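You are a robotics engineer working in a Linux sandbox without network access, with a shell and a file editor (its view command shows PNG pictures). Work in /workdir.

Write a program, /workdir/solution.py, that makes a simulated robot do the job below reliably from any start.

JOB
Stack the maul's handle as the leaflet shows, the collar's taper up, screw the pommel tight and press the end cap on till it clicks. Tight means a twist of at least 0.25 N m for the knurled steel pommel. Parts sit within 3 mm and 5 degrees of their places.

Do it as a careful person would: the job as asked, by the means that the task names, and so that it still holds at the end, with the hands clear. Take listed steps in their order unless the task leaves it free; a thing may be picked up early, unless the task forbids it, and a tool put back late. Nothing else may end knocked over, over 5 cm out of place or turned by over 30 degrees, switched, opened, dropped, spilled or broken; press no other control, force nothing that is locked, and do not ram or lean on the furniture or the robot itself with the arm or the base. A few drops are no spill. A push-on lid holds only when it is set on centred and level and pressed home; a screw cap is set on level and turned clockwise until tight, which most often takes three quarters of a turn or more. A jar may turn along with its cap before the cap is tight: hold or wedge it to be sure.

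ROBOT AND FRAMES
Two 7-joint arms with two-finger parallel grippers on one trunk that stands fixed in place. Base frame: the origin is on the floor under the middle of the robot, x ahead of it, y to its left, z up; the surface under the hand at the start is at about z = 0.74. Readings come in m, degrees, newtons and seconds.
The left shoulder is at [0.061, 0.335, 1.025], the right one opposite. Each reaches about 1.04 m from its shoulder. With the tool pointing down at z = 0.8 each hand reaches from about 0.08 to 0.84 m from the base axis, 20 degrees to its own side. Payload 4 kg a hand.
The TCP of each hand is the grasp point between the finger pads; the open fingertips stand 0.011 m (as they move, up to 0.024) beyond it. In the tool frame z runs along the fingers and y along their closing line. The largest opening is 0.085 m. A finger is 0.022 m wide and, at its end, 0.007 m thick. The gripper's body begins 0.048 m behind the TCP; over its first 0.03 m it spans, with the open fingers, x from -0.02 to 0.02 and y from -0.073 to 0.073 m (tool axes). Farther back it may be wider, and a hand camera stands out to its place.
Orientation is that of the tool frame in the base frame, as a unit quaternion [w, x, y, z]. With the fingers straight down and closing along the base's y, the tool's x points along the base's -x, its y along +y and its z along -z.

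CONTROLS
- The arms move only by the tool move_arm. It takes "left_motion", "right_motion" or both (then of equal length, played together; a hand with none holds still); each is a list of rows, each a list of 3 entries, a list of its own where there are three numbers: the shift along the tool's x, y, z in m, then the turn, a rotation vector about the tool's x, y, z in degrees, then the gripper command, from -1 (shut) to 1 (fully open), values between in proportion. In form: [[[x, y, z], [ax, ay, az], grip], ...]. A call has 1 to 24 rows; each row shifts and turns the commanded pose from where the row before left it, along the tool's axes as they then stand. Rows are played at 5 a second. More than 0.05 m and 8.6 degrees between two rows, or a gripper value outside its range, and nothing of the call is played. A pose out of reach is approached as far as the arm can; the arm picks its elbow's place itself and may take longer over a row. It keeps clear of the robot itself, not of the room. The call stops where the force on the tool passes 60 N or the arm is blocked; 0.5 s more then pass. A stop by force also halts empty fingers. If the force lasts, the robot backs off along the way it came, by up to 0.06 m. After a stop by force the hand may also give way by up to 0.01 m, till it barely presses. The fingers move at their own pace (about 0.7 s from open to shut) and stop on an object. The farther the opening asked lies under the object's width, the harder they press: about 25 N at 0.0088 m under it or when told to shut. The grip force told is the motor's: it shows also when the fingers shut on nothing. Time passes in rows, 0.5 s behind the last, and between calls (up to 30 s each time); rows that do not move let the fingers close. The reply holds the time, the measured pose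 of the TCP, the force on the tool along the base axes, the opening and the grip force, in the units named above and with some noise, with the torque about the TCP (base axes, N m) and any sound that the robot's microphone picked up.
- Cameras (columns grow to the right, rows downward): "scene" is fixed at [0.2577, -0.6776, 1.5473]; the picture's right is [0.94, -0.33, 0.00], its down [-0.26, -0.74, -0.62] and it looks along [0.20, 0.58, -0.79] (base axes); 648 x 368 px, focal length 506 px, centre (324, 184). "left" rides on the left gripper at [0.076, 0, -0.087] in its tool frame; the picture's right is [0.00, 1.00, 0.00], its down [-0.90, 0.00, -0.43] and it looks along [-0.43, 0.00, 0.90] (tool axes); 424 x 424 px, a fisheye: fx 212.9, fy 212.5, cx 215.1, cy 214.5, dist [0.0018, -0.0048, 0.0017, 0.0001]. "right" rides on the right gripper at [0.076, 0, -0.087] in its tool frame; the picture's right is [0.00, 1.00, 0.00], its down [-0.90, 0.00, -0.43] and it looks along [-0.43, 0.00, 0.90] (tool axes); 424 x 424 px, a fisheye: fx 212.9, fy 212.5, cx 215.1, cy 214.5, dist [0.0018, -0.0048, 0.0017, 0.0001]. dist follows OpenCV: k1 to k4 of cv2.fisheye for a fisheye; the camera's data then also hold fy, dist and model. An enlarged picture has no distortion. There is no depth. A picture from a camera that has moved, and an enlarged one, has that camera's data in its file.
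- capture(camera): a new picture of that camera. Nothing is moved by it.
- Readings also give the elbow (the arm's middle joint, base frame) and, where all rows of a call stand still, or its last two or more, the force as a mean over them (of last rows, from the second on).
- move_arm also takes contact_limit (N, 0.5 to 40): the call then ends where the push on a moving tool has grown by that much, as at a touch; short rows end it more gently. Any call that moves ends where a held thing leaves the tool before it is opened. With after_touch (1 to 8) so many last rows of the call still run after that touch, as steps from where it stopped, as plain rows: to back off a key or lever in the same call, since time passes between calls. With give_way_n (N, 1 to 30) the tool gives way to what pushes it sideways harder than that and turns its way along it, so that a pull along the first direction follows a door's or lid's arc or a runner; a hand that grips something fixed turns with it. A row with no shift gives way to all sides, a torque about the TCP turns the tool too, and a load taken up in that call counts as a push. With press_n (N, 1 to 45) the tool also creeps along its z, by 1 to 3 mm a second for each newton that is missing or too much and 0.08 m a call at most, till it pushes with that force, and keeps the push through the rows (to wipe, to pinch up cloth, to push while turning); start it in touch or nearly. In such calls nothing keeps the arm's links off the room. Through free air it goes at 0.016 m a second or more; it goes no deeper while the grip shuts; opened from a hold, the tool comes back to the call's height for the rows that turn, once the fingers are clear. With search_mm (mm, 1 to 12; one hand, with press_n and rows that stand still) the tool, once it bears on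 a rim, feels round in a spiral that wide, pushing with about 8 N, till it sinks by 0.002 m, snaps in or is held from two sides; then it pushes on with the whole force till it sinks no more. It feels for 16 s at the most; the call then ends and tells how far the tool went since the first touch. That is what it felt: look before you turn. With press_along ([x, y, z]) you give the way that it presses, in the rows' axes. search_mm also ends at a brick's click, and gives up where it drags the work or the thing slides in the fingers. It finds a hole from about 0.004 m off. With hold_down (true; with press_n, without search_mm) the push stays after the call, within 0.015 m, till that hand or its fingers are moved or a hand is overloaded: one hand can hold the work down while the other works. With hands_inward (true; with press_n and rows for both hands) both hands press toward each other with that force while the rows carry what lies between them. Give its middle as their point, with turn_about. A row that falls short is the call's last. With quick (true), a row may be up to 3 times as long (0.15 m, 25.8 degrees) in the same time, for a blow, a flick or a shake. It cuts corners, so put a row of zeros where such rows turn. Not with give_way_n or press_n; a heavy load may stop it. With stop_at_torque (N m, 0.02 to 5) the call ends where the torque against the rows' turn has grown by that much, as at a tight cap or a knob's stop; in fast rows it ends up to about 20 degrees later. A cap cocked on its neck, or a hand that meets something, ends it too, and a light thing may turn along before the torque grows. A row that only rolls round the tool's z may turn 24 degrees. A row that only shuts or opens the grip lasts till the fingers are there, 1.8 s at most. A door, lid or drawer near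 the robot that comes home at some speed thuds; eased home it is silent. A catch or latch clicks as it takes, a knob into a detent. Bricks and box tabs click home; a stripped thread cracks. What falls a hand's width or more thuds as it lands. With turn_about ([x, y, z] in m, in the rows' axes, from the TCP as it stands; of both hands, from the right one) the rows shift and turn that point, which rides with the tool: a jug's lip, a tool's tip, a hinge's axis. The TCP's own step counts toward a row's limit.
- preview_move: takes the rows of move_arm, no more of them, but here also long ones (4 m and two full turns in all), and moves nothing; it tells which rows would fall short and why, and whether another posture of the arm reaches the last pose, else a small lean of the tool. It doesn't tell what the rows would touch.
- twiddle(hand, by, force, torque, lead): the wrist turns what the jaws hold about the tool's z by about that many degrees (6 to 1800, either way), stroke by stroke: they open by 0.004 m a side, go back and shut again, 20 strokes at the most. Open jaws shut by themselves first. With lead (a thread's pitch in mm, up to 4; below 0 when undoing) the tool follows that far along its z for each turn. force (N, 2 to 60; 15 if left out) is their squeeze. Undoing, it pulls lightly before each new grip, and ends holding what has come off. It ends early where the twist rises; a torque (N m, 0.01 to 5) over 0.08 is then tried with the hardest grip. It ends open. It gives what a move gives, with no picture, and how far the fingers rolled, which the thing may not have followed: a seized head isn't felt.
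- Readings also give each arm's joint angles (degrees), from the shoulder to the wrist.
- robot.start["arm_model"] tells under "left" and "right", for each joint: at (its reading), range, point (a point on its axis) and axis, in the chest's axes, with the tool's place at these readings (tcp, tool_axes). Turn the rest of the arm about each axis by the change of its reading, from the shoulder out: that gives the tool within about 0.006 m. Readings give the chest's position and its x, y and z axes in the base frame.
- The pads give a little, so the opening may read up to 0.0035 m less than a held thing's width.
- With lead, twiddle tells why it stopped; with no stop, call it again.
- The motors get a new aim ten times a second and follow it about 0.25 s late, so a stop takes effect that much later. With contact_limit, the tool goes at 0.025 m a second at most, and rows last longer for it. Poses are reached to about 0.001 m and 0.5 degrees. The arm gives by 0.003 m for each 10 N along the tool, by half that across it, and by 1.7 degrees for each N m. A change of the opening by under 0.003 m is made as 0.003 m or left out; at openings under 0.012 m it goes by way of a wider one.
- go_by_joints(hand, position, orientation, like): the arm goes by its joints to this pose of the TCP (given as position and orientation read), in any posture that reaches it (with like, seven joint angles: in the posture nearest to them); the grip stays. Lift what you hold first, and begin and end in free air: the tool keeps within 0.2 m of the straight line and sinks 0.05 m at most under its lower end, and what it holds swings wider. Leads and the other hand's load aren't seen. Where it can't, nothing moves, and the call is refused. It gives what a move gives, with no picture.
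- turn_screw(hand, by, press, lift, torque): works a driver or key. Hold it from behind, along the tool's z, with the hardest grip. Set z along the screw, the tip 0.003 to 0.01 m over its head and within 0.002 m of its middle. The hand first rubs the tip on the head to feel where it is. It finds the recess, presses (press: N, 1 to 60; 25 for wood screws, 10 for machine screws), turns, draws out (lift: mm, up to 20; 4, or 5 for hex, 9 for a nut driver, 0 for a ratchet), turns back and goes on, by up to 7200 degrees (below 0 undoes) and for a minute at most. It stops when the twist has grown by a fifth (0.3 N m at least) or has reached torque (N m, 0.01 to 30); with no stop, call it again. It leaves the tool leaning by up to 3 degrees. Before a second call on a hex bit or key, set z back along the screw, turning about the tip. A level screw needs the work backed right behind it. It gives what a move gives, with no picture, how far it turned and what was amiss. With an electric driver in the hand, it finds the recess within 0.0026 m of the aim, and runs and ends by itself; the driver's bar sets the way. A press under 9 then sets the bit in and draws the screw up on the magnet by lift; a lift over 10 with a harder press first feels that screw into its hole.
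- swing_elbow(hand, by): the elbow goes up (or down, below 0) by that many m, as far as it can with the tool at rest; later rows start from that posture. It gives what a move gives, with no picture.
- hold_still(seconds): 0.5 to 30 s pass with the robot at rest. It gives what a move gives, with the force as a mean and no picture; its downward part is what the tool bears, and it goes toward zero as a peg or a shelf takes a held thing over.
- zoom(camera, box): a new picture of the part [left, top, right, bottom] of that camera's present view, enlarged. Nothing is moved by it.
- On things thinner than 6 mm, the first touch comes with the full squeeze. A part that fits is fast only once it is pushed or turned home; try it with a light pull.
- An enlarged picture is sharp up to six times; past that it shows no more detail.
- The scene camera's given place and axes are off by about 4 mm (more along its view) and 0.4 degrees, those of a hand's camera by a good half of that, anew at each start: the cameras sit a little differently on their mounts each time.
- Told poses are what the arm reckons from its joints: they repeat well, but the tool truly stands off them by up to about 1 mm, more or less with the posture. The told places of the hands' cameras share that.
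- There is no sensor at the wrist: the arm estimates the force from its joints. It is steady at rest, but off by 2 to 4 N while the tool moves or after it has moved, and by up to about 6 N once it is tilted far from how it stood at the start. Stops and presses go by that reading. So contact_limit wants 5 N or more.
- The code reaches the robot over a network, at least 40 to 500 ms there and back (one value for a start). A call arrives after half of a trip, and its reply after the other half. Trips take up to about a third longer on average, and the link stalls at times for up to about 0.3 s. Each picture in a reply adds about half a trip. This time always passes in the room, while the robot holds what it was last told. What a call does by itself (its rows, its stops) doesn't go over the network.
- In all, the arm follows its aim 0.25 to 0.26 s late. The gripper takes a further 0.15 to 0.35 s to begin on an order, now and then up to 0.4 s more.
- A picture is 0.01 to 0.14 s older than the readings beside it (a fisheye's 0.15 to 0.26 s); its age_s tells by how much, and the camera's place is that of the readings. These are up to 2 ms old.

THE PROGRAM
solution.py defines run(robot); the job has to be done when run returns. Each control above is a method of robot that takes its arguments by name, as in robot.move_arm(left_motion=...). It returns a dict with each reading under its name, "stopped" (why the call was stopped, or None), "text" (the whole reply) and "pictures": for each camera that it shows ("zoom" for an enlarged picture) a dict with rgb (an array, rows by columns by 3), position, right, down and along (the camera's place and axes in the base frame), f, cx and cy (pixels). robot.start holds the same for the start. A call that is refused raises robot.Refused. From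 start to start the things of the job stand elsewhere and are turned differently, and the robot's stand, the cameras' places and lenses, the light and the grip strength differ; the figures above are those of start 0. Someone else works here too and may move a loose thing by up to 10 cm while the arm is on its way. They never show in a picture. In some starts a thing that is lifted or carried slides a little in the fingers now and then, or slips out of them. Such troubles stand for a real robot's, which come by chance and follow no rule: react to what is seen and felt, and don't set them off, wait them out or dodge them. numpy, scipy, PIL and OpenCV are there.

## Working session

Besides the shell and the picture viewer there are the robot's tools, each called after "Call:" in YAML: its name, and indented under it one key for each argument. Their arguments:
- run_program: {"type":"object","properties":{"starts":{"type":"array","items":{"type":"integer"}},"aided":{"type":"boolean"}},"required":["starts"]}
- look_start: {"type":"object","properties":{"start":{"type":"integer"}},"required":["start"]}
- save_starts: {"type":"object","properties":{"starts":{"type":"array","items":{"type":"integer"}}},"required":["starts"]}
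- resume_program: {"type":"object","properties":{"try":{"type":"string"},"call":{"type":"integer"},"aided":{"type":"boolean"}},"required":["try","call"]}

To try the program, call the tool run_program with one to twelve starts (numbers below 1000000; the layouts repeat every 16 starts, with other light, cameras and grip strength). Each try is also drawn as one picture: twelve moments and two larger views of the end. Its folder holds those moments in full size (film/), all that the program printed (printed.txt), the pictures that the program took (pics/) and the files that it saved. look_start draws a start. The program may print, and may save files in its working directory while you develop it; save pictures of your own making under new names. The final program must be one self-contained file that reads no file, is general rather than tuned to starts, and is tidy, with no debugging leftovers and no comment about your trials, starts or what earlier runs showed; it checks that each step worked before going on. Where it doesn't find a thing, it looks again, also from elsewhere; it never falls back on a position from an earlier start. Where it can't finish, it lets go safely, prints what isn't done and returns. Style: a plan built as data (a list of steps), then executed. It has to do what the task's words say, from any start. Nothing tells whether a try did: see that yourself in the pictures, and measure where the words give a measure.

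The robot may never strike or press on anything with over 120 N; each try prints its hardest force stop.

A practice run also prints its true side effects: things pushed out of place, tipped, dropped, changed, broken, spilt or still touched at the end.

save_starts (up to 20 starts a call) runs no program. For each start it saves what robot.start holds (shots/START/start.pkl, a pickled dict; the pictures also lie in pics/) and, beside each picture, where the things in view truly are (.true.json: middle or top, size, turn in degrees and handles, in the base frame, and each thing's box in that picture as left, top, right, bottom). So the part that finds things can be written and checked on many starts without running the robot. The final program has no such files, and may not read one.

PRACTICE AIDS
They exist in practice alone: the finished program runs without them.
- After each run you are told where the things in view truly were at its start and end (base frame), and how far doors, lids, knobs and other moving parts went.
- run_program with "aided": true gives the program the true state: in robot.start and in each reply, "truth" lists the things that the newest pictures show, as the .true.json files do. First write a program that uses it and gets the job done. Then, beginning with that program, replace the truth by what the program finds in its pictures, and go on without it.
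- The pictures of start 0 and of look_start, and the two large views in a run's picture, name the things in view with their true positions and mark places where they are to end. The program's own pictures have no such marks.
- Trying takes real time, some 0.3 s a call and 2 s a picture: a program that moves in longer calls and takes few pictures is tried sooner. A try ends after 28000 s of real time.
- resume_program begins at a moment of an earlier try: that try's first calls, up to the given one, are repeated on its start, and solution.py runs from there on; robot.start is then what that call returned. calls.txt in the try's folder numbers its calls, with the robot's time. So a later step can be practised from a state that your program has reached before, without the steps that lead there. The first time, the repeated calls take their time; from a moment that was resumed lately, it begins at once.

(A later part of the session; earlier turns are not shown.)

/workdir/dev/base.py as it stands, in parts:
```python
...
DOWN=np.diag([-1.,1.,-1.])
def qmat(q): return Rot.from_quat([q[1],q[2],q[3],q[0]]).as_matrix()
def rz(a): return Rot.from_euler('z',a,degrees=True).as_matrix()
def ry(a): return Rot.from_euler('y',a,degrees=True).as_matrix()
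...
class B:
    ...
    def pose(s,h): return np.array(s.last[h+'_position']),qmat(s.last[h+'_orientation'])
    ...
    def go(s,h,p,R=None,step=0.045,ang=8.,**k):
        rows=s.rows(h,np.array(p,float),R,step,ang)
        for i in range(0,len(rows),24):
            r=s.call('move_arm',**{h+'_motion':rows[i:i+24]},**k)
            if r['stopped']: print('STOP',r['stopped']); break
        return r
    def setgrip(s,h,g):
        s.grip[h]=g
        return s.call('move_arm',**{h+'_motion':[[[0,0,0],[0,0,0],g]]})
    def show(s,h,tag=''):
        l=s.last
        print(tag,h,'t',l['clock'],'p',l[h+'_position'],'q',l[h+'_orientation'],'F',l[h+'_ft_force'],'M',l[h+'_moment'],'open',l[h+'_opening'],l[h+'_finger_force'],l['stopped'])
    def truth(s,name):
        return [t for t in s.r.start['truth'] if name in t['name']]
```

Call:
run_program:
  starts: [6]
  aided: true

```text
start 6: the program ran to its end; ended at 10 s after 11 calls; force stops 0; side effects: none; picture: runs/002_start6/film.png
truly, at the start (base frame, m): maul head middle [0.284, -0.054, 0.851], turned -101.0 degrees; brass collar middle [0.544, -0.181, 0.76], turned 174.0 degrees; black leather washer middle [0.62, 0.398, 0.758], turned 33.0 degrees; red leather washer middle [0.37, -0.026, 0.758], turned 8.0 degrees; brass shim middle [0.421, -0.138, 0.763], turned -91.0 degrees; orange leather washer middle [0.509, 0.029, 0.759], turned -10.0 degrees; cream leather washer middle [0.502, 0.088, 0.759], turned 147.0 degrees; orange leather washer middle [0.467, -0.235, 0.759], turned 2.0 degrees; cream leather washer middle [0.408, 0.344, 0.759], turned 88.0 degrees; brass shim middle [0.429, 0.232, 0.763], turned -91.0 degrees; red leather washer middle [0.466, 0.178, 0.758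], turned 35.0 degrees; black leather washer middle [0.611, -0.163, 0.758], turned -97.0 degrees; knurled steel pommel middle [0.337, 0.355, 0.76], turned -115.0 degrees; brass end cap middle [0.407, 0.094, 0.76], turned 180.0 degrees; maul board middle [0.456, 0.092, 0.753], turned -91.0 degrees; maul leaflet middle [0.812, 0.095, 0.873], turned -86.0 degrees
truly, at the end (base frame, m): maul head middle [0.284, -0.054, 0.851], turned -101.0 degrees; brass collar middle [0.544, -0.181, 0.76], turned 174.0 degrees; black leather washer middle [0.62, 0.398, 0.758], turned 33.0 degrees; red leather washer middle [0.37, -0.026, 0.758], turned 8.0 degrees; brass shim middle [0.421, -0.138, 0.763], turned -91.0 degrees; orange leather washer middle [0.509, 0.029, 0.759], turned -10.0 degrees; cream leather washer middle [0.502, 0.088, 0.759], turned 147.0 degrees; orange leather washer middle [0.467, -0.235, 0.759], turned 2.0 degrees; cream leather washer middle [0.408, 0.344, 0.759], turned 88.0 degrees; brass shim middle [0.429, 0.232, 0.763], turned -91.0 degrees; red leather washer middle [0.466, 0.178, 0.758], turned 35.0 degrees; black leather washer middle [0.611, -0.163, 0.758], turned -97.0 degrees; knurled steel pommel middle [0.337, 0.355, 0.76], turned -115.0 degrees; brass end cap middle [0.407, 0.094, 0.76], turned 180.0 degrees; maul leaflet middle [0.812, 0.095, 0.873], turned -86.0 degrees; maul board middle [0.456, 0.092, 0.753], turned -91.0 degrees
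.1]
left_opening: 0.0851
left_finger_force: 0.0
left_joint angles: [-54.0, 34.7, -92.0, 90.2, 34.7, 90.9, 142.0]
left_elbow: [0.1881, 0.5268, 1.3742]
right_position: [0.38, -0.4003, 1.1199]
right_orientation: [0.002, -0.001, 1.0, 0.002]
right_ft_force: [0.3, -0.2, -1.0]
right_moment: [0.26, 0.16, -0.25]
right_opening: 0.0851
right_finger_force: 0.1
right_joint angles: [-80.3, 15.1, -84.9, 89.6, 14.9, 88.9, 175.3]
right_elbow: [0.066, -0.434, 1.4331]
right joints allow a turn about the tool's z of: [360.0, -40.0]
chest position: [0.0, 0.0002, 1.0248]
chest axes: [[1.0, 0.0, 0.0], [0.0, 1.0, -0.0001], [0.0, 0.0001, 1.0]] dict_keys(['stopped', 'text', 'clock', 'left_position', 'left_orientation', 'left_ft_force', 'left_moment', 'left_opening', 'left_finger_force', 'left_joint angles', 'left_elbow', 'right_position', 'right_orientation', 'right_ft_force', 'right_moment', 'right_opening', 'right_finger_force', 'right_joint angles', 'right_elbow', "right joints allow a turn about the tool's z of", 'chest position', 'chest axes', 'truth', 'pictures']) []
clock: 6.7
left_position: [0.5797, 0.0958, 1.0303]
left_orientation: [0.299, -0.001, 0.954, 0.001]
left_ft_force: [-0.3, -0.6, -1.2]
left_moment: [0.29, 0.08, 0.0]
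left_opening: 0.0851
left_finger_force: 0.1
left_joint angles: [-7.4, 32.9, -65.2, 96.2, 67.8, 60.8, 99.8]
left_elbow: [0.281, 0.368, 1.3809]
right_position: [0.3798, -0.4002, 1.1199]
right_orientation: [0.0, 0.0, 1.0, 0.001]
right_ft_force: [0.5, -1.0, -0.5]
right_moment: [0.34, 0.07, -0.22]
right_opening: 0.0851
right_finger_force: 0.1
right_joint angles: [-79.9, 15.0, -84.6, 89.5, 14.9, 89.0, 175.2]
right_elbow: [0.067, -0.4331, 1.4333]
left joints allow a turn about the tool's z of: [80.0, -360.0]
chest position: [0.0, 0.0001, 1.0248]
chest axes: [[1.0, 0.0, 0.0], [0.0, 1.0, 0.0], [0.0, 0.0, 1.0]]
taken dict_keys(['stopped', 'text', 'taken', 'truth', 'pictures'])
2.26 times; it has an f, cx and cy of its own {'position': array([0.4678, 0.0948, 1.0588]), 'right': array([-0.0035,  1.    ,  0.0022]), 'down': array([ 4.962e-01, -2.000e-04,  8.682e-01]), 'along': array([ 0.8682,  0.0041, -0.4962]), 'f': 481.9, 'cx': 11.8, 'cy': 255.4, 'age_s': 0.18} (424, 424, 3)
3.35 times; it has an f, cx and cy of its own {'position': array([0.0254, 0.0277, 2.1509]), 'right': array([ 0.1062, -0.9943,  0.    ]), 'down': array([-0.949 , -0.1014, -0.2985]), 'along': array([ 0.2968,  0.0317, -0.9544]), 'f': 1691.2, 'cx': 303.9, 'cy': 615.6, 'age_s': 0.024} (368, 648, 3)
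```

```bash
cd /workdir; ls -R runs/002_start6; cat runs/002_start6/calls.txt; cd runs/002_start6/pics; python3 -c "
import cv2,glob,numpy as np
fs=sorted(glob.glob('*.png')); print(fs)
ims=[cv2.imread(f) for f in fs]
ims=[i for i in ims if i.shape[0]==424]
print(len(ims))
ims=ims[-8:]
cv2.imwrite('/workdir/v/a.png',np.vstack([np.hstack(ims[2:5]),np.hstack(ims[5:8])]))
cv2.imwrite('/workdir/v/b.png',np.hstack(ims[0:2]))
"
```

```text
runs/002_start6:
calls.txt
film
film.png
pics
printed.txt
solution.py

runs/002_start6/film:
00_0s.png
01_0s.png
02_0s.png
03_7s.png
04_7s.png
05_7s.png
06_7s.png
07_7s.png
08_7s.png
09_10s.png
10_10s.png
11_10s.png

runs/002_start6/pics:
000_left.json
000_left.png
000_right.json
000_right.png
000_scene.json
000_scene.png
004_left.json
004_left.png
005_zoom.json
005_zoom.png
006_zoom.json
006_zoom.png
007_zoom.json
007_zoom.png
008_zoom.json
008_zoom.png
009_zoom.json
009_zoom.png
010_zoom.json
010_zoom.png
011_zoom.json
011_zoom.png
012_zoom.json
012_zoom.png
1 3.9 s move_arm
2 6.7 s move_arm
3 7.0 s capture
4 7.3 s zoom
5 7.6 s zoom
6 7.9 s zoom
7 8.3 s zoom
8 8.6 s zoom
9 8.9 s zoom
10 9.2 s zoom
11 9.5 s zoom
['000_left.png', '000_right.png', '000_scene.png', '004_left.png', '005_zoom.png', '006_zoom.png', '007_zoom.png', '008_zoom.png', '009_zoom.png', '010_zoom.png', '011_zoom.png', '012_zoom.png']
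10
```

View /workdir/v/a.png

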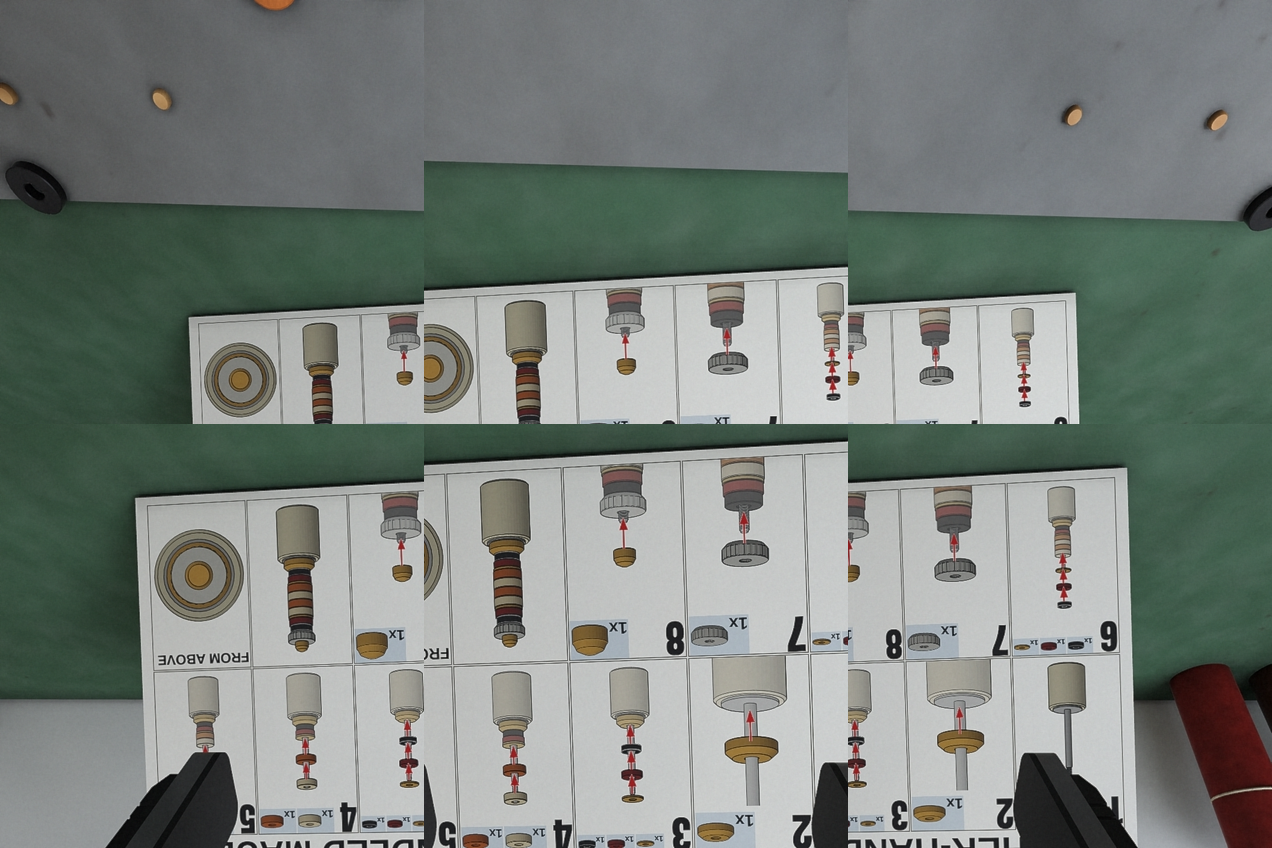

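View /workdir/v/b.png

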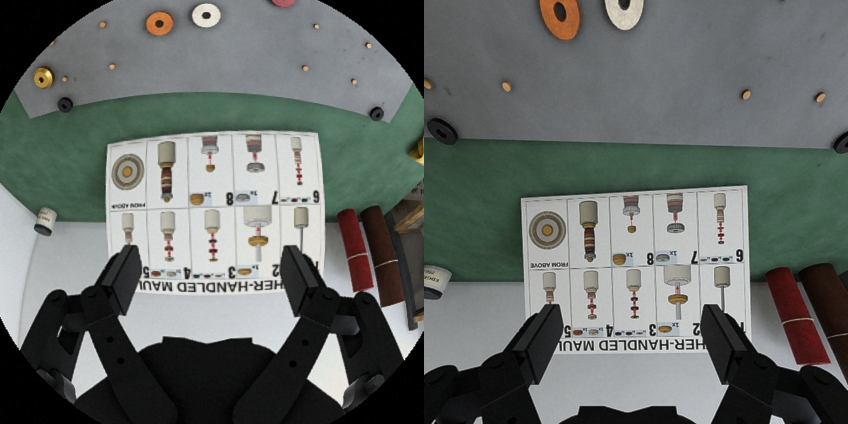

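```bash
cd /workdir; cat > dev/x2.py <<'E'
def proj(pic,P):
    d=np.array(P)-pic['position']; x,y,z=d@pic['right'],d@pic['down'],d@pic['along']
    if pic.get('model')=='fisheye':
        r=math.hypot(x,y); th=math.atan2(r,z)
        return pic['cx']+pic['f']*th*x/r, pic['cy']+pic['fy']*th*y/r
    return pic['cx']+pic['f']*x/z, pic['cy']+pic['f']*y/z
def run(robot):
    b=B(robot)
    bd=np.array(b.truth('board')[0]['centre'])
    r=b.go('right',[0.38,-0.4,1.12])
    r=b.go('left',[bd[0]+0.08,bd[1],1.06],DOWN@ry(-35) if (DOWN@ry(-35))[0,2]>0 else DOWN@ry(35))
    r=robot.capture(camera='left')
    lf=[t for t in r['truth'] if 'leaflet' in t['name']]
    print(lf)
    c=np.array(lf[0]['centre'])
    R=DOWN@ry(-50) if (DOWN@ry(-50))[0,2]>0 else DOWN@ry(50)
    r=b.go('left',[c[0]-0.17,c[1],1.06],R)
    pic=robot.capture(camera='left')['pictures']['left']
    u,v=proj(pic,c)
    robot.zoom(camera='left',box=[int(u-130),int(v-130),int(u+130),int(v+130)])
    for du in (-70,0,70):
      for dv in (-35,30):
        robot.zoom(camera='left',box=[int(u+du-45),int(v+dv-45),int(u+du+45),int(v+dv+45)])
E
cat dev/base.py dev/x2.py > solution.py
```

```text
(no output)
```

Call:
run_program:
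  starts: [6,1,18]
  aided: true

```text
start 6: the program ran to its end; ended at 10 s after 12 calls; force stops 0; side effects: none; picture: runs/003_start6/film.png
truly, at the start (base frame, m): maul head middle [0.284, -0.054, 0.851], turned -101.0 degrees; brass collar middle [0.544, -0.181, 0.76], turned 174.0 degrees; black leather washer middle [0.62, 0.398, 0.758], turned 33.0 degrees; red leather washer middle [0.37, -0.026, 0.758], turned 8.0 degrees; brass shim middle [0.421, -0.138, 0.763], turned -91.0 degrees; orange leather washer middle [0.509, 0.029, 0.759], turned -10.0 degrees; cream leather washer middle [0.502, 0.088, 0.759], turned 147.0 degrees; orange leather washer middle [0.467, -0.235, 0.759], turned 2.0 degrees; cream leather washer middle [0.408, 0.344, 0.759], turned 88.0 degrees; brass shim middle [0.429, 0.232, 0.763], turned -91.0 degrees; red leather washer middle [0.466, 0.178, 0.758], turned 35.0 degrees; black leather washer middle [0.611, -0.163, 0.758], turned -97.0 degrees; knurled steel pommel middle [0.337, 0.355, 0.76], turned -115.0 degrees; brass end cap middle [0.407, 0.094, 0.76], turned 180.0 degrees; maul board middle [0.456, 0.092, 0.753], turned -91.0 degrees; maul leaflet middle [0.812, 0.095, 0.873], turned -86.0 degrees
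truly, at the end (base frame, m): maul head middle [0.284, -0.054, 0.851], turned -101.0 degrees; brass collar middle [0.544, -0.181, 0.76], turned 174.0 degrees; black leather washer middle [0.62, 0.398, 0.758], turned 33.0 degrees; red leather washer middle [0.37, -0.026, 0.758], turned 8.0 degrees; brass shim middle [0.421, -0.138, 0.763], turned -91.0 degrees; orange leather washer middle [0.509, 0.029, 0.759], turned -10.0 degrees; cream leather washer middle [0.502, 0.088, 0.759], turned 147.0 degrees; orange leather washer middle [0.467, -0.235, 0.759], turned 2.0 degrees; cream leather washer middle [0.408, 0.344, 0.759], turned 88.0 degrees; brass shim middle [0.429, 0.232, 0.763], turned -91.0 degrees; red leather washer middle [0.466, 0.178, 0.758], turned 35.0 degrees; black leather washer middle [0.611, -0.163, 0.758], turned -97.0 degrees; knurled steel pommel middle [0.337, 0.355, 0.76], turned -115.0 degrees; brass end cap middle [0.407, 0.094, 0.76], turned 180.0 degrees; maul leaflet middle [0.812, 0.095, 0.873], turned -86.0 degrees; maul board middle [0.456, 0.092, 0.753], turned -91.0 degrees
[{'name': 'maul leaflet', 'centre': [0.812, 0.095, 0.873], 'size': [0.42, 0.193, 0.265], 'yaw': -86.0, 'tilt': 0, 'foot_top_z': [0.74, 1.005]}]

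start 1: the program ran to its end; ended at 7 s after 12 calls; force stops 0; side effects: none; picture: runs/003_start1/film.png
truly, at the start (base frame, m): maul head middle [0.399, -0.207, 0.851], turned -13.0 degrees; brass collar middle [0.61, -0.376, 0.76], turned -70.0 degrees; black leather washer middle [0.689, 0.187, 0.744], turned 97.0 degrees; red leather washer middle [0.44, -0.065, 0.758], turned 170.0 degrees; brass shim middle [0.485, -0.322, 0.763], turned -88.0 degrees; orange leather washer middle [0.675, -0.125, 0.759], turned -110.0 degrees; cream leather washer middle [0.508, -0.185, 0.759], turned 90.0 degrees; orange leather washer middle [0.407, -0.33, 0.759], turned -76.0 degrees; cream leather washer middle [0.441, 0.136, 0.759], turned 17.0 degrees; brass shim middle [0.475, 0.047, 0.763], turned -88.0 degrees; red leather washer middle [0.379, 0.121, 0.758], turned -29.0 degrees; black leather washer middle [0.611, -0.267, 0.758], turned -151.0 degrees; knurled steel pommel middle [0.366, 0.036, 0.76], turned 94.0 degrees; brass end cap middle [0.37, -0.09, 0.76], turned -28.0 degrees; maul board middle [0.509, -0.092, 0.753], turned -88.0 degrees; maul leaflet middle [0.82, -0.195, 0.873], turned -88.0 degrees
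truly, at the end (base frame, m): maul head middle [0.399, -0.207, 0.851], turned -13.0 degrees; brass collar middle [0.61, -0.376, 0.76], turned -70.0 degrees; black leather washer middle [0.689, 0.187, 0.744], turned 97.0 degrees; red leather washer middle [0.44, -0.065, 0.758], turned 170.0 degrees; brass shim middle [0.485, -0.322, 0.763], turned -88.0 degrees; orange leather washer middle [0.675, -0.125, 0.759], turned -110.0 degrees; cream leather washer middle [0.508, -0.185, 0.759], turned 90.0 degrees; orange leather washer middle [0.407, -0.33, 0.759], turned -76.0 degrees; cream leather washer middle [0.441, 0.136, 0.759], turned 17.0 degrees; brass shim middle [0.475, 0.047, 0.763], turned -88.0 degrees; red leather washer middle [0.379, 0.121, 0.758], turned -29.0 degrees; black leather washer middle [0.611, -0.267, 0.758], turned -151.0 degrees; knurled steel pommel middle [0.366, 0.036, 0.76], turned 94.0 degrees; brass end cap middle [0.37, -0.09, 0.76], turned -28.0 degrees; maul leaflet middle [0.82, -0.195, 0.873], turned -88.0 degrees; maul board middle [0.509, -0.092, 0.753], turned -88.0 degrees
[{'name': 'maul leaflet', 'centre': [0.82, -0.195, 0.873], 'size': [0.42, 0.193, 0.265], 'yaw': -88.0, 'tilt': 0, 'foot_top_z': [0.74, 1.005]}]

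start 18: the program ran to its end; ended at 10 s after 12 calls; force stops 0; side effects: none; picture: runs/003_start18/film.png
truly, at the start (base frame, m): maul head middle [0.297, -0.147, 0.851], turned -142.0 degrees; brass collar middle [0.538, -0.333, 0.76], turned -70.0 degrees; black leather washer middle [0.553, 0.244, 0.758], turned 171.0 degrees; red leather washer middle [0.268, -0.054, 0.758], turned 65.0 degrees; brass shim middle [0.375, -0.265, 0.763], turned -90.0 degrees; orange leather washer middle [0.537, 0.102, 0.759], turned -105.0 degrees; cream leather washer middle [0.44, -0.14, 0.759], turned -170.0 degrees; orange leather washer middle [0.26, -0.294, 0.759], turned 178.0 degrees; cream leather washer middle [0.425, 0.23, 0.759], turned 65.0 degrees; brass shim middle [0.375, 0.105, 0.763], turned -90.0 degrees; red leather washer middle [0.4, 0.05, 0.758], turned 150.0 degrees; black leather washer middle [0.588, -0.056, 0.751], turned -81.0 degrees; knurled steel pommel middle [0.431, 0.144, 0.76], turned -142.0 degrees; brass end cap middle [0.354, 0.041, 0.76], turned 18.0 degrees; maul board middle [0.405, -0.035, 0.753], turned -90.0 degrees; maul leaflet middle [0.747, 0.065, 0.873], turned -93.0 degrees
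truly, at the end (base frame, m): maul head middle [0.297, -0.147, 0.851], turned -142.0 degrees; brass collar middle [0.538, -0.333, 0.76], turned -70.0 degrees; black leather washer middle [0.553, 0.244, 0.758], turned 171.0 degrees; red leather washer middle [0.268, -0.054, 0.758], turned 65.0 degrees; brass shim middle [0.375, -0.265, 0.763], turned -90.0 degrees; orange leather washer middle [0.537, 0.102, 0.759], turned -105.0 degrees; cream leather washer middle [0.44, -0.14, 0.759], turned -170.0 degrees; orange leather washer middle [0.26, -0.294, 0.759], turned 178.0 degrees; cream leather washer middle [0.425, 0.23, 0.759], turned 65.0 degrees; brass shim middle [0.375, 0.105, 0.763], turned -90.0 degrees; red leather washer middle [0.4, 0.05, 0.758], turned 150.0 degrees; black leather washer middle [0.588, -0.056, 0.751], turned -81.0 degrees; knurled steel pommel middle [0.431, 0.144, 0.76], turned -142.0 degrees; brass end cap middle [0.354, 0.041, 0.76], turned 18.0 degrees; maul leaflet middle [0.747, 0.065, 0.873], turned -93.0 degrees; maul board middle [0.405, -0.035, 0.753], turned -90.0 degrees
[{'name': 'maul leaflet', 'centre': [0.747, 0.065, 0.873], 'size': [0.42, 0.193, 0.265], 'yaw': -93.0, 'tilt': 0, 'foot_top_z': [0.74, 1.005]}]
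```

```bash
cd /workdir; cat > mont.py <<'E'
import cv2,glob,numpy as np,sys,os
# usage: mont.py out cols size rot files...
out,cols,size,rot=sys.argv[1],int(sys.argv[2]),int(sys.argv[3]),int(sys.argv[4])
ims=[]
for f in sys.argv[5:]:
    i=cv2.imread(f)
    if rot: i=i[::-1,::-1]
    h,w=i.shape[:2]; s=size/max(h,w)
    i=cv2.resize(i,(int(w*s),int(h*s)),interpolation=cv2.INTER_AREA if s<1 else cv2.INTER_CUBIC)
    c=np.zeros((size,size,3),np.uint8); c[:i.shape[0],:i.shape[1]]=i
    lab=os.path.basename(f)[:-4]
    p=f.split('/')
    if len(p)>2 and p[-2]=='pics': lab=p[-3].split('start')[-1]+':'+lab
    cv2.putText(c,lab,(3,12),0,0.42,(0,255,255),1)
    ims.append(c)
while len(ims)%cols: ims.append(np.zeros_like(ims[0]))
cv2.imwrite(out,np.vstack([np.hstack(ims[i:i+cols]) for i in range(0,len(ims),cols)]))
E
ls runs/003_start6/pics/*.png; P=runs/003_start6/pics; python3 mont.py v/a.png 3 424 1 $P/013_zoom.png $P/011_zoom.png $P/009_zoom.png $P/012_zoom.png $P/010_zoom.png $P/008_zoom.png; python3 mont.py v/b.png 3 520 1 runs/003_start*/pics/007_zoom.png
```

```text
runs/003_start6/pics/000_left.png
runs/003_start6/pics/000_right.png
runs/003_start6/pics/000_scene.png
runs/003_start6/pics/004_left.png
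runs/003_start6/pics/006_left.png
runs/003_start6/pics/007_zoom.png
runs/003_start6/pics/008_zoom.png
runs/003_start6/pics/009_zoom.png
runs/003_start6/pics/010_zoom.png
runs/003_start6/pics/011_zoom.png
runs/003_start6/pics/012_zoom.png
runs/003_start6/pics/013_zoom.png
```

View /workdir/v/a.png

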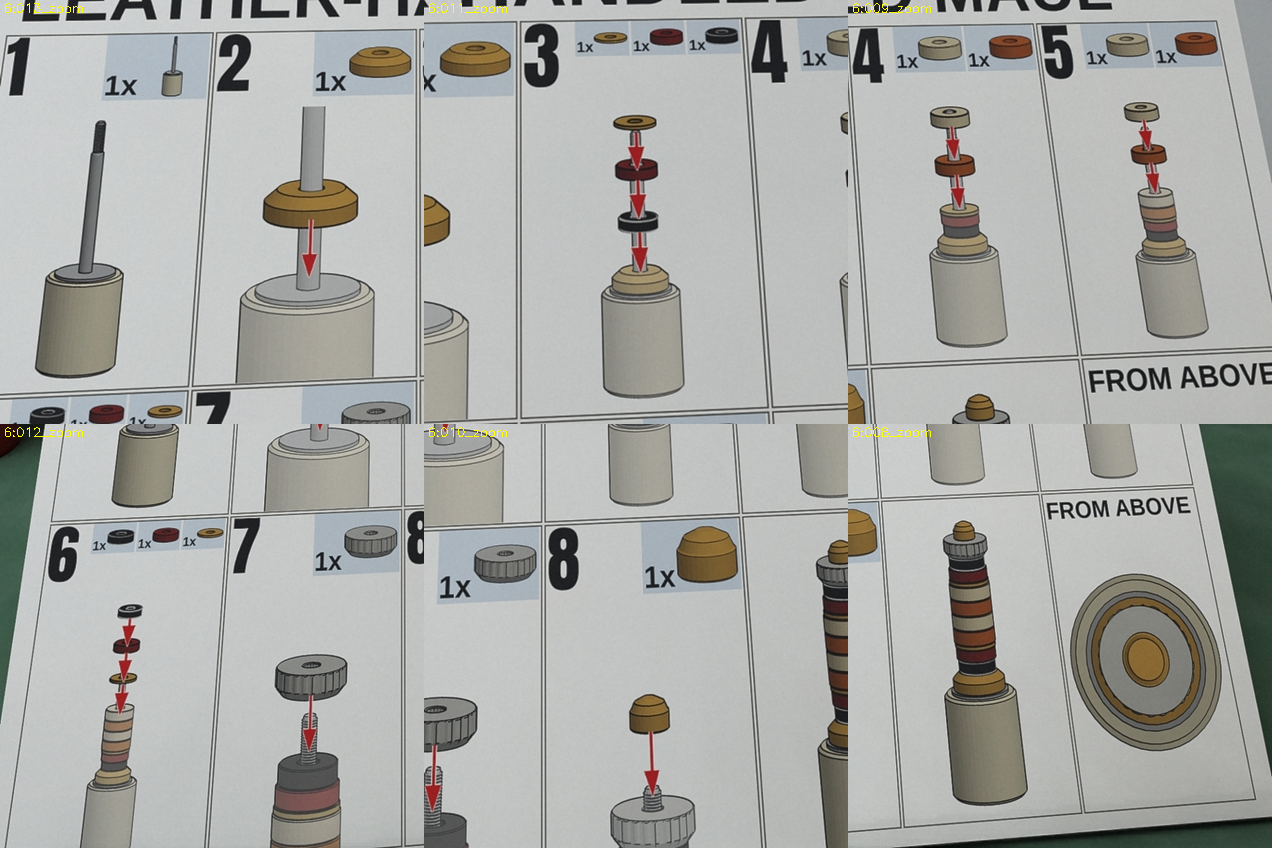

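View /workdir/v/b.png

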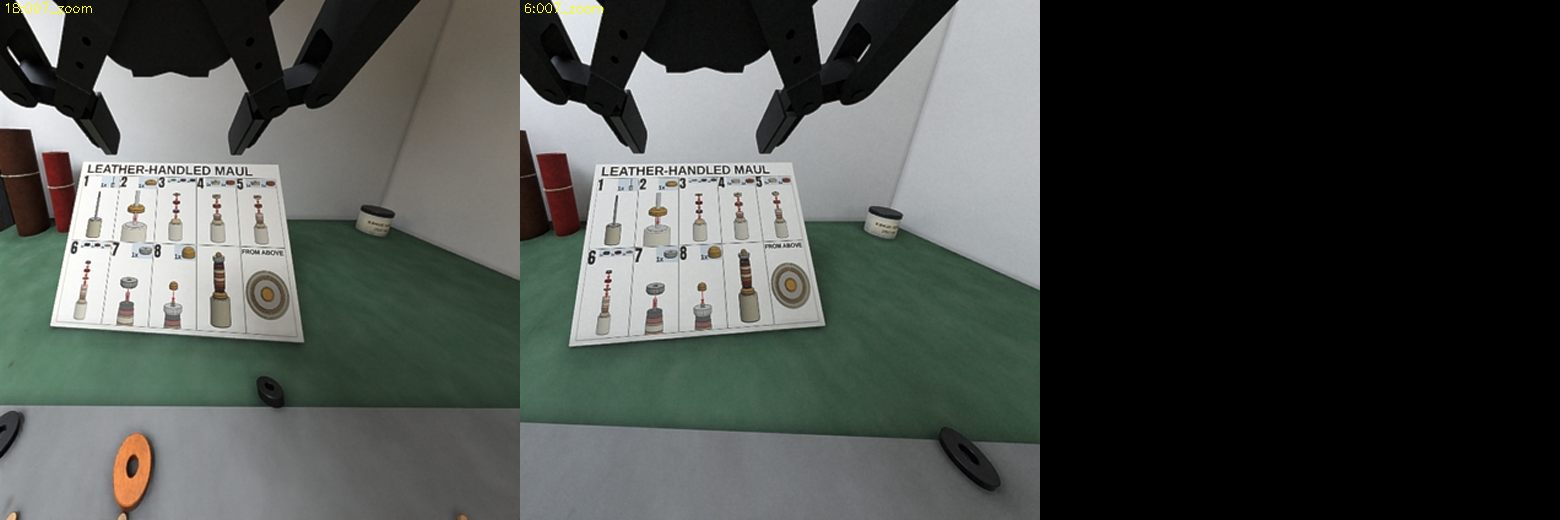

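```bash
cd /workdir; cat runs/003_start1/calls.txt | head -20; ls runs/003_start1/pics | head -30; cat >> dev/base.py <<'E'
def proj(pic,P):
    d=np.array(P)-pic['position']; x,y,z=d@pic['right'],d@pic['down'],d@pic['along']
    if pic.get('model')=='fisheye':
        r=math.hypot(x,y); th=math.atan2(r,z)
        return pic['cx']+pic['f']*th*x/r, pic['cy']+pic['fy']*th*y/r
    return pic['cx']+pic['f']*x/z, pic['cy']+pic['f']*y/z
def zoom_at(b,h,P,half):
    p,R=b.pose(h)
    s=b.r.start; p0,R0=np.array(s[h+'_position']),qmat(s[h+'_orientation']); c=s['pictures'][h]
    T=R@R0.T
    pic=dict(c); pic['position']=p+T@(c['position']-p0)
    for k in('right','down','along'): pic[k]=T@c[k]
    u,v=proj(pic,P)
    return b.r.zoom(camera=h,box=[int(u-half),int(v-half),int(u-half)+2*half,int(v-half)+2*half])['pictures']['zoom']
E
cat > dev/x3.py <<'E'
def run(robot):
    b=B(robot)
    r=b.go('right',[0.38,-0.4,1.12])
    def look(h,P,half=40,dz=0.04):
        P=np.array(P)
        p,_=b.pose(h)
        b.go(h,[P[0],P[1],1.0],DOWN)
        b.go(h,P+[0,0,dz],DOWN)
        zoom_at(b,h,P,half)
        b.go(h,P+[-0.07,0,dz],DOWN)
        zoom_at(b,h,P,half)
        b.go(h,[P[0]-0.07,P[1],1.0],DOWN)
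    for n in('pommel','cap'):
        look('left',b.truth(n)[0]['centre'])
    look('left',[t for t in b.truth('shim') if t['centre'][1]>0][0]['centre'])
    look('left',[t for t in b.truth('black') if t['centre'][1]>0][0]['centre'])
    look('left',[t for t in b.truth('cream') if t['centre'][1]>0][0]['centre'])
    b.go('left',[0.4,0.4,1.1])
    look('right',b.truth('collar')[0]['centre'])
    look('right',[t for t in b.truth('black') if t['centre'][1]<0][0]['centre'])
    H=np.array(b.truth('head')[0]['centre']); H[2]=0.947
    b.go('right',H+[0,0,0.05],DOWN)
    zoom_at(b,'right',H,36)
    robot.capture(camera='right')
    b.go('right',H+[-0.05,0,0.03],DOWN)
    zoom_at(b,'right',H,36)
    zoom_at(b,'right',H-[0,0,0.1],80)
E
cat dev/base.py dev/x3.py > solution.py
```

```text
1 1.6 s move_arm
2 3.3 s move_arm
3 3.5 s capture
4 4.8 s move_arm
5 5.0 s capture
6 5.3 s zoom
7 5.5 s zoom
8 5.8 s zoom
9 6.1 s zoom
10 6.4 s zoom
11 6.7 s zoom
12 6.9 s zoom
000_left.json
000_left.png
000_right.json
000_right.png
000_scene.json
000_scene.png
003_left.json
003_left.png
005_left.json
005_left.png
006_zoom.json
006_zoom.png
008_zoom.json
008_zoom.png
009_zoom.json
009_zoom.png
010_zoom.json
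010_zoom.png
011_zoom.json
011_zoom.png
012_zoom.json
012_zoom.png
013_zoom.json
013_zoom.png
```

Call:
run_program:
  starts: [2]
  aided: true

```text
start 2: the program ran to its end; ended at 51 s after 50 calls; force stops 0; side effects: none; picture: runs/004_start2/film.png
truly, at the start (base frame, m): maul head middle [0.297, -0.147, 0.851], turned -142.0 degrees; brass collar middle [0.538, -0.333, 0.76], turned -70.0 degrees; black leather washer middle [0.553, 0.244, 0.758], turned 171.0 degrees; red leather washer middle [0.268, -0.054, 0.758], turned 65.0 degrees; brass shim middle [0.375, -0.265, 0.763], turned -90.0 degrees; orange leather washer middle [0.537, 0.102, 0.759], turned -105.0 degrees; cream leather washer middle [0.44, -0.14, 0.759], turned -170.0 degrees; orange leather washer middle [0.26, -0.294, 0.759], turned 178.0 degrees; cream leather washer middle [0.425, 0.23, 0.759], turned 65.0 degrees; brass shim middle [0.375, 0.105, 0.763], turned -90.0 degrees; red leather washer middle [0.4, 0.05, 0.758], turned 150.0 degrees; black leather washer middle [0.588, -0.056, 0.751], turned -81.0 degrees; knurled steel pommel middle [0.431, 0.144, 0.76], turned -142.0 degrees; brass end cap middle [0.354, 0.041, 0.76], turned 18.0 degrees; maul board middle [0.405, -0.035, 0.753], turned -90.0 degrees; maul leaflet middle [0.747, 0.065, 0.873], turned -93.0 degrees
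truly, at the end (base frame, m): maul head middle [0.297, -0.147, 0.851], turned -142.0 degrees; brass collar middle [0.538, -0.333, 0.76], turned -70.0 degrees; black leather washer middle [0.553, 0.244, 0.758], turned 171.0 degrees; red leather washer middle [0.268, -0.054, 0.758], turned 65.0 degrees; brass shim middle [0.375, -0.265, 0.763], turned -90.0 degrees; orange leather washer middle [0.537, 0.102, 0.759], turned -105.0 degrees; cream leather washer middle [0.44, -0.14, 0.759], turned -170.0 degrees; orange leather washer middle [0.26, -0.294, 0.759], turned 178.0 degrees; cream leather washer middle [0.425, 0.23, 0.759], turned 65.0 degrees; brass shim middle [0.375, 0.105, 0.763], turned -90.0 degrees; red leather washer middle [0.4, 0.05, 0.758], turned 150.0 degrees; black leather washer middle [0.588, -0.056, 0.751], turned -81.0 degrees; knurled steel pommel middle [0.431, 0.144, 0.76], turned -142.0 degrees; brass end cap middle [0.354, 0.041, 0.76], turned 18.0 degrees; maul board middle [0.405, -0.035, 0.753], turned -90.0 degrees; yellow duster middle [0.562, 0.509, 0.763], its own corners [[0.671, 0.535, 0.742], [0.577, 0.519, 0.74], [0.485, 0.418, 0.741], [0.582, 0.538, 0.802]], 20% lying open
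```

```bash
cd /workdir; P=runs/004_start2/pics; ls $P/*.png | wc -l; python3 mont.py v/a.png 5 318 1 $(ls $P/*.png | tail -n +4)
```

```text
21
```

View /workdir/v/a.png

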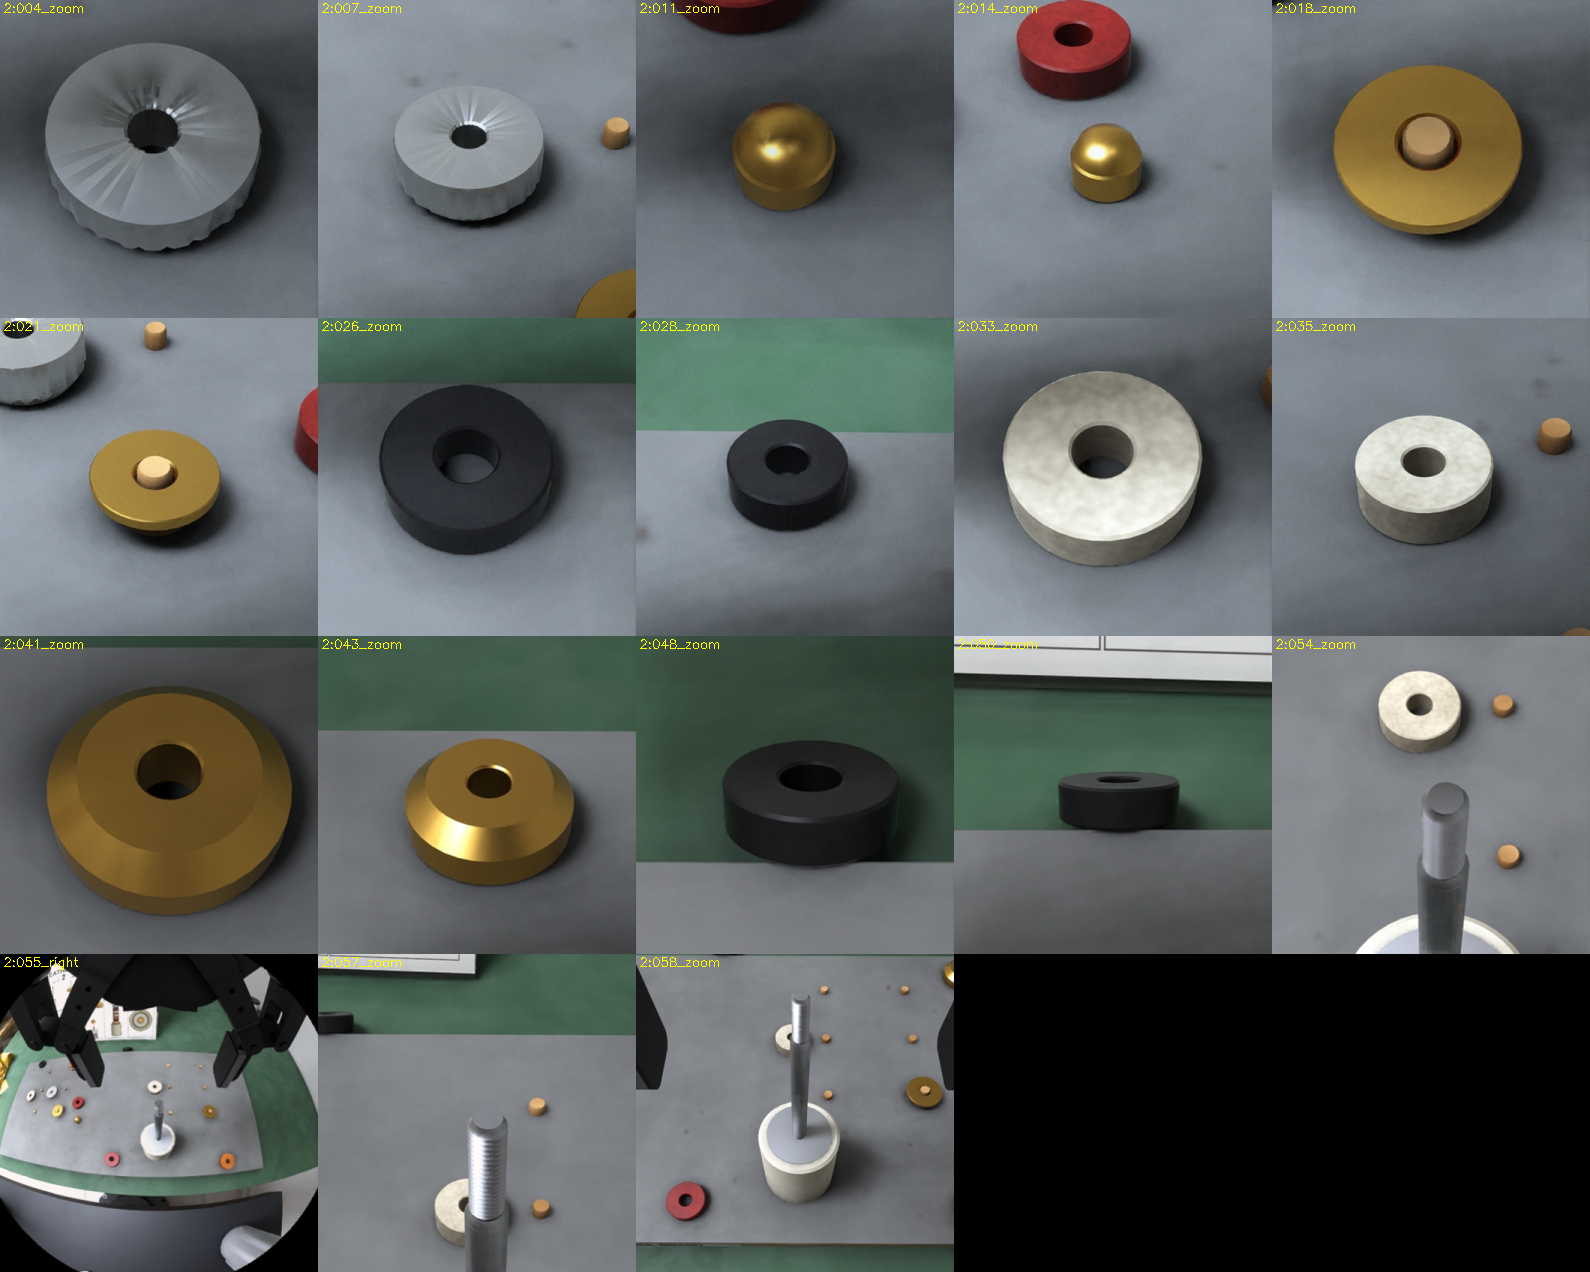

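```bash
cd /workdir; cat > dev/x4.py <<'E'
def run(robot):
    b=B(robot)
    r=b.go('right',[0.36,-0.45,1.12])
    sc=robot.start['pictures']['scene']
    print(sc['position'],sc['along'])
    r=b.go('left',[0.55,0.30,0.92],DOWN)
    # right camera looks horizontally toward +y
    Rr=rz(90)@DOWN@(ry(-64.5) if (DOWN@ry(-64.5))[0,2]>0 else ry(64.5))
    b.go('right',[0.55,-0.2,1.05],rz(90)@DOWN)
    r=b.go('right',[0.55,-0.02,1.0],Rr)
    b.show('right')
    pic=zoom_at(b,'right',[0.53,0.30,1.03],100)
    pickle.dump((pic,b.pose('left')),open('h0.pkl','wb'))
    b.setgrip('left',0.1)
    b.go('left',[0.55,0.30,0.92],rz(-90)@DOWN)
    b.show('left')
    pic=zoom_at(b,'right',[0.55,0.30,1.03],100)
    pickle.dump((pic,b.pose('left')),open('h1.pkl','wb'))
    for a in (90,180,-90,-180):
        print(a,robot.preview_move(left_motion=[[[0,0,0],[0,0,a],1]]))
E
cat dev/base.py dev/x4.py > solution.py
```

```text
(no output)
```

Call:
run_program:
  starts: [2]

```text
start 2: the program ran to its end; ended at 14 s after 12 calls; force stops 0; side effects: none; picture: runs/005_start2/film.png
truly, at the start (base frame, m): maul head middle [0.297, -0.147, 0.851], turned -142.0 degrees; brass collar middle [0.538, -0.333, 0.76], turned -70.0 degrees; black leather washer middle [0.553, 0.244, 0.758], turned 171.0 degrees; red leather washer middle [0.268, -0.054, 0.758], turned 65.0 degrees; brass shim middle [0.375, -0.265, 0.763], turned -90.0 degrees; orange leather washer middle [0.537, 0.102, 0.759], turned -105.0 degrees; cream leather washer middle [0.44, -0.14, 0.759], turned -170.0 degrees; orange leather washer middle [0.26, -0.294, 0.759], turned 178.0 degrees; cream leather washer middle [0.425, 0.23, 0.759], turned 65.0 degrees; brass shim middle [0.375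, 0.105, 0.763], turned -90.0 degrees; red leather washer middle [0.4, 0.05, 0.758], turned 150.0 degrees; black leather washer middle [0.588, -0.056, 0.751], turned -81.0 degrees; knurled steel pommel middle [0.431, 0.144, 0.76], turned -142.0 degrees; brass end cap middle [0.354, 0.041, 0.76], turned 18.0 degrees; maul board middle [0.405, -0.035, 0.753], turned -90.0 degrees; maul leaflet middle [0.747, 0.065, 0.873], turned -93.0 degrees
truly, at the end (base frame, m): maul head middle [0.297, -0.147, 0.851], turned -142.0 degrees; brass collar middle [0.538, -0.333, 0.76], turned -70.0 degrees; black leather washer middle [0.553, 0.244, 0.758], turned 171.0 degrees; red leather washer middle [0.268, -0.054, 0.758], turned 65.0 degrees; brass shim middle [0.375, -0.265, 0.763], turned -90.0 degrees; orange leather washer middle [0.537, 0.102, 0.759], turned -105.0 degrees; cream leather washer middle [0.44, -0.14, 0.759], turned -170.0 degrees; orange leather washer middle [0.26, -0.294, 0.759], turned 178.0 degrees; cream leather washer middle [0.425, 0.23, 0.759], turned 65.0 degrees; brass shim middle [0.375, 0.105, 0.763], turned -90.0 degrees; red leather washer middle [0.4, 0.05, 0.758], turned 150.0 degrees; black leather washer middle [0.588, -0.056, 0.751], turned -81.0 degrees; knurled steel pommel middle [0.431, 0.144, 0.76], turned -142.0 degrees; brass end cap middle [0.354, 0.041, 0.76], turned 18.0 degrees; yellow duster middle [0.562, 0.509, 0.763], its own corners [[0.671, 0.535, 0.742], [0.577, 0.519, 0.74], [0.485, 0.418, 0.741], [0.582, 0.538, 0.802]], 20% lying open; maul leaflet middle [0.747, 0.065, 0.873], turned -93.0 degrees
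[-0.042  -0.4195  1.6802] [ 0.4224  0.3798 -0.823 ]
 right t 9.3 p [0.5198, -0.1373, 1.032] q [0.22, -0.575, 0.756, 0.223] F [-0.8, -0.3, -2.0] M [0.11, 0.05, -0.12] open 0.0851 0.1 None
 left t 13.4 p [0.55, 0.2996, 0.9202] q [0.004, 0.478, 0.878, 0.0] F [0.2, -0.6, -0.2] M [0.35, 0.1, 0.04] open 0.0473 0.1 None
90 {'stopped': None, 'text': 'left hand would fall short: row 1 (row 1: joint 6, 7 at its end (1 is at the shoulder); short by 0.001 m and 90.0 degrees; another posture of the arm reaches the last pose)', 'left hand would fall short': 'row 1 (row 1: joint 6, 7 at its end (1 is at the shoulder); short by 0.001 m and 90.0 degrees; another posture of the arm reaches the last pose)', 'pictures': {}}
180 {'stopped': None, 'text': 'left hand would fall short: row 1 (row 1: joint 6, 7 at its end (1 is at the shoulder); short by 0.001 m and 179.0 degrees; another posture of the arm reaches the last pose)', 'left hand would fall short': 'row 1 (row 1: joint 6, 7 at its end (1 is at the shoulder); short by 0.001 m and 179.0 degrees; another posture of the arm reaches the last pose)', 'pictures': {}}
-90 {'stopped': None, 'text': 'every row is in reach', 'every row is in reach': '', 'pictures': {}}
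-180 {'stopped': None, 'text': 'every row is in reach', 'every row is in reach': '', 'pictures': {}}
```

```bash
cd /workdir; ls runs/005_start2; cat > dev/grid.py <<'E'
import pickle,cv2,numpy as np,sys
exec(open('dev/base.py').read())
out=[]
for k,f in enumerate(['h0','h1']):
    pic,(p,R)=pickle.load(open(f'runs/005_start2/{f}.pkl','rb'))
    # ortho on the tool plane facing the camera
    a=R[:,0] if k==0 else R[:,1]
    if k==0: pass
    u=np.arange(-0.15,0.15,0.0005); w=np.arange(-0.32,0.05,0.0005)
    U,W=np.meshgrid(u,w)
    P=p+U[...,None]*a+W[...,None]*R[:,2]
    d=P-pic['position']; x,y,z=d@pic['right'],d@pic['down'],d@pic['along']
    im=cv2.remap(pic['rgb'][:,:,::-1],(pic['cx']+pic['f']*x/z).astype('f4'),(pic['cy']+pic['f']*y/z).astype('f4'),cv2.INTER_CUBIC)
    im=(255*(im/255.)**0.55).astype('u1')
    for g in np.arange(-0.14,0.15,0.02):
        X=int((g+0.15)/0.0005); cv2.line(im,(X,0),(X,im.shape[0]),(0,200,255) if abs(g)>1e-6 else (0,0,255),1); cv2.putText(im,'%d'%round(g*1000),(X+1,im.shape[0]-4),0,0.35,(255,0,0))
    for g in np.arange(-0.30,0.05,0.02):
        Y=int((g+0.32)/0.0005); cv2.line(im,(0,Y),(im.shape[1],Y),(0,200,255) if abs(g)>1e-6 else (0,0,255),1); cv2.putText(im,'%d'%round(g*1000),(1,Y-2),0,0.35,(255,0,0))
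    out.append(im)
cv2.imwrite('v/a.png',np.hstack(out))
E
python3 dev/grid.py
```

```text
calls.txt
film
film.png
h0.pkl
h1.pkl
pics
printed.txt
solution.py
```

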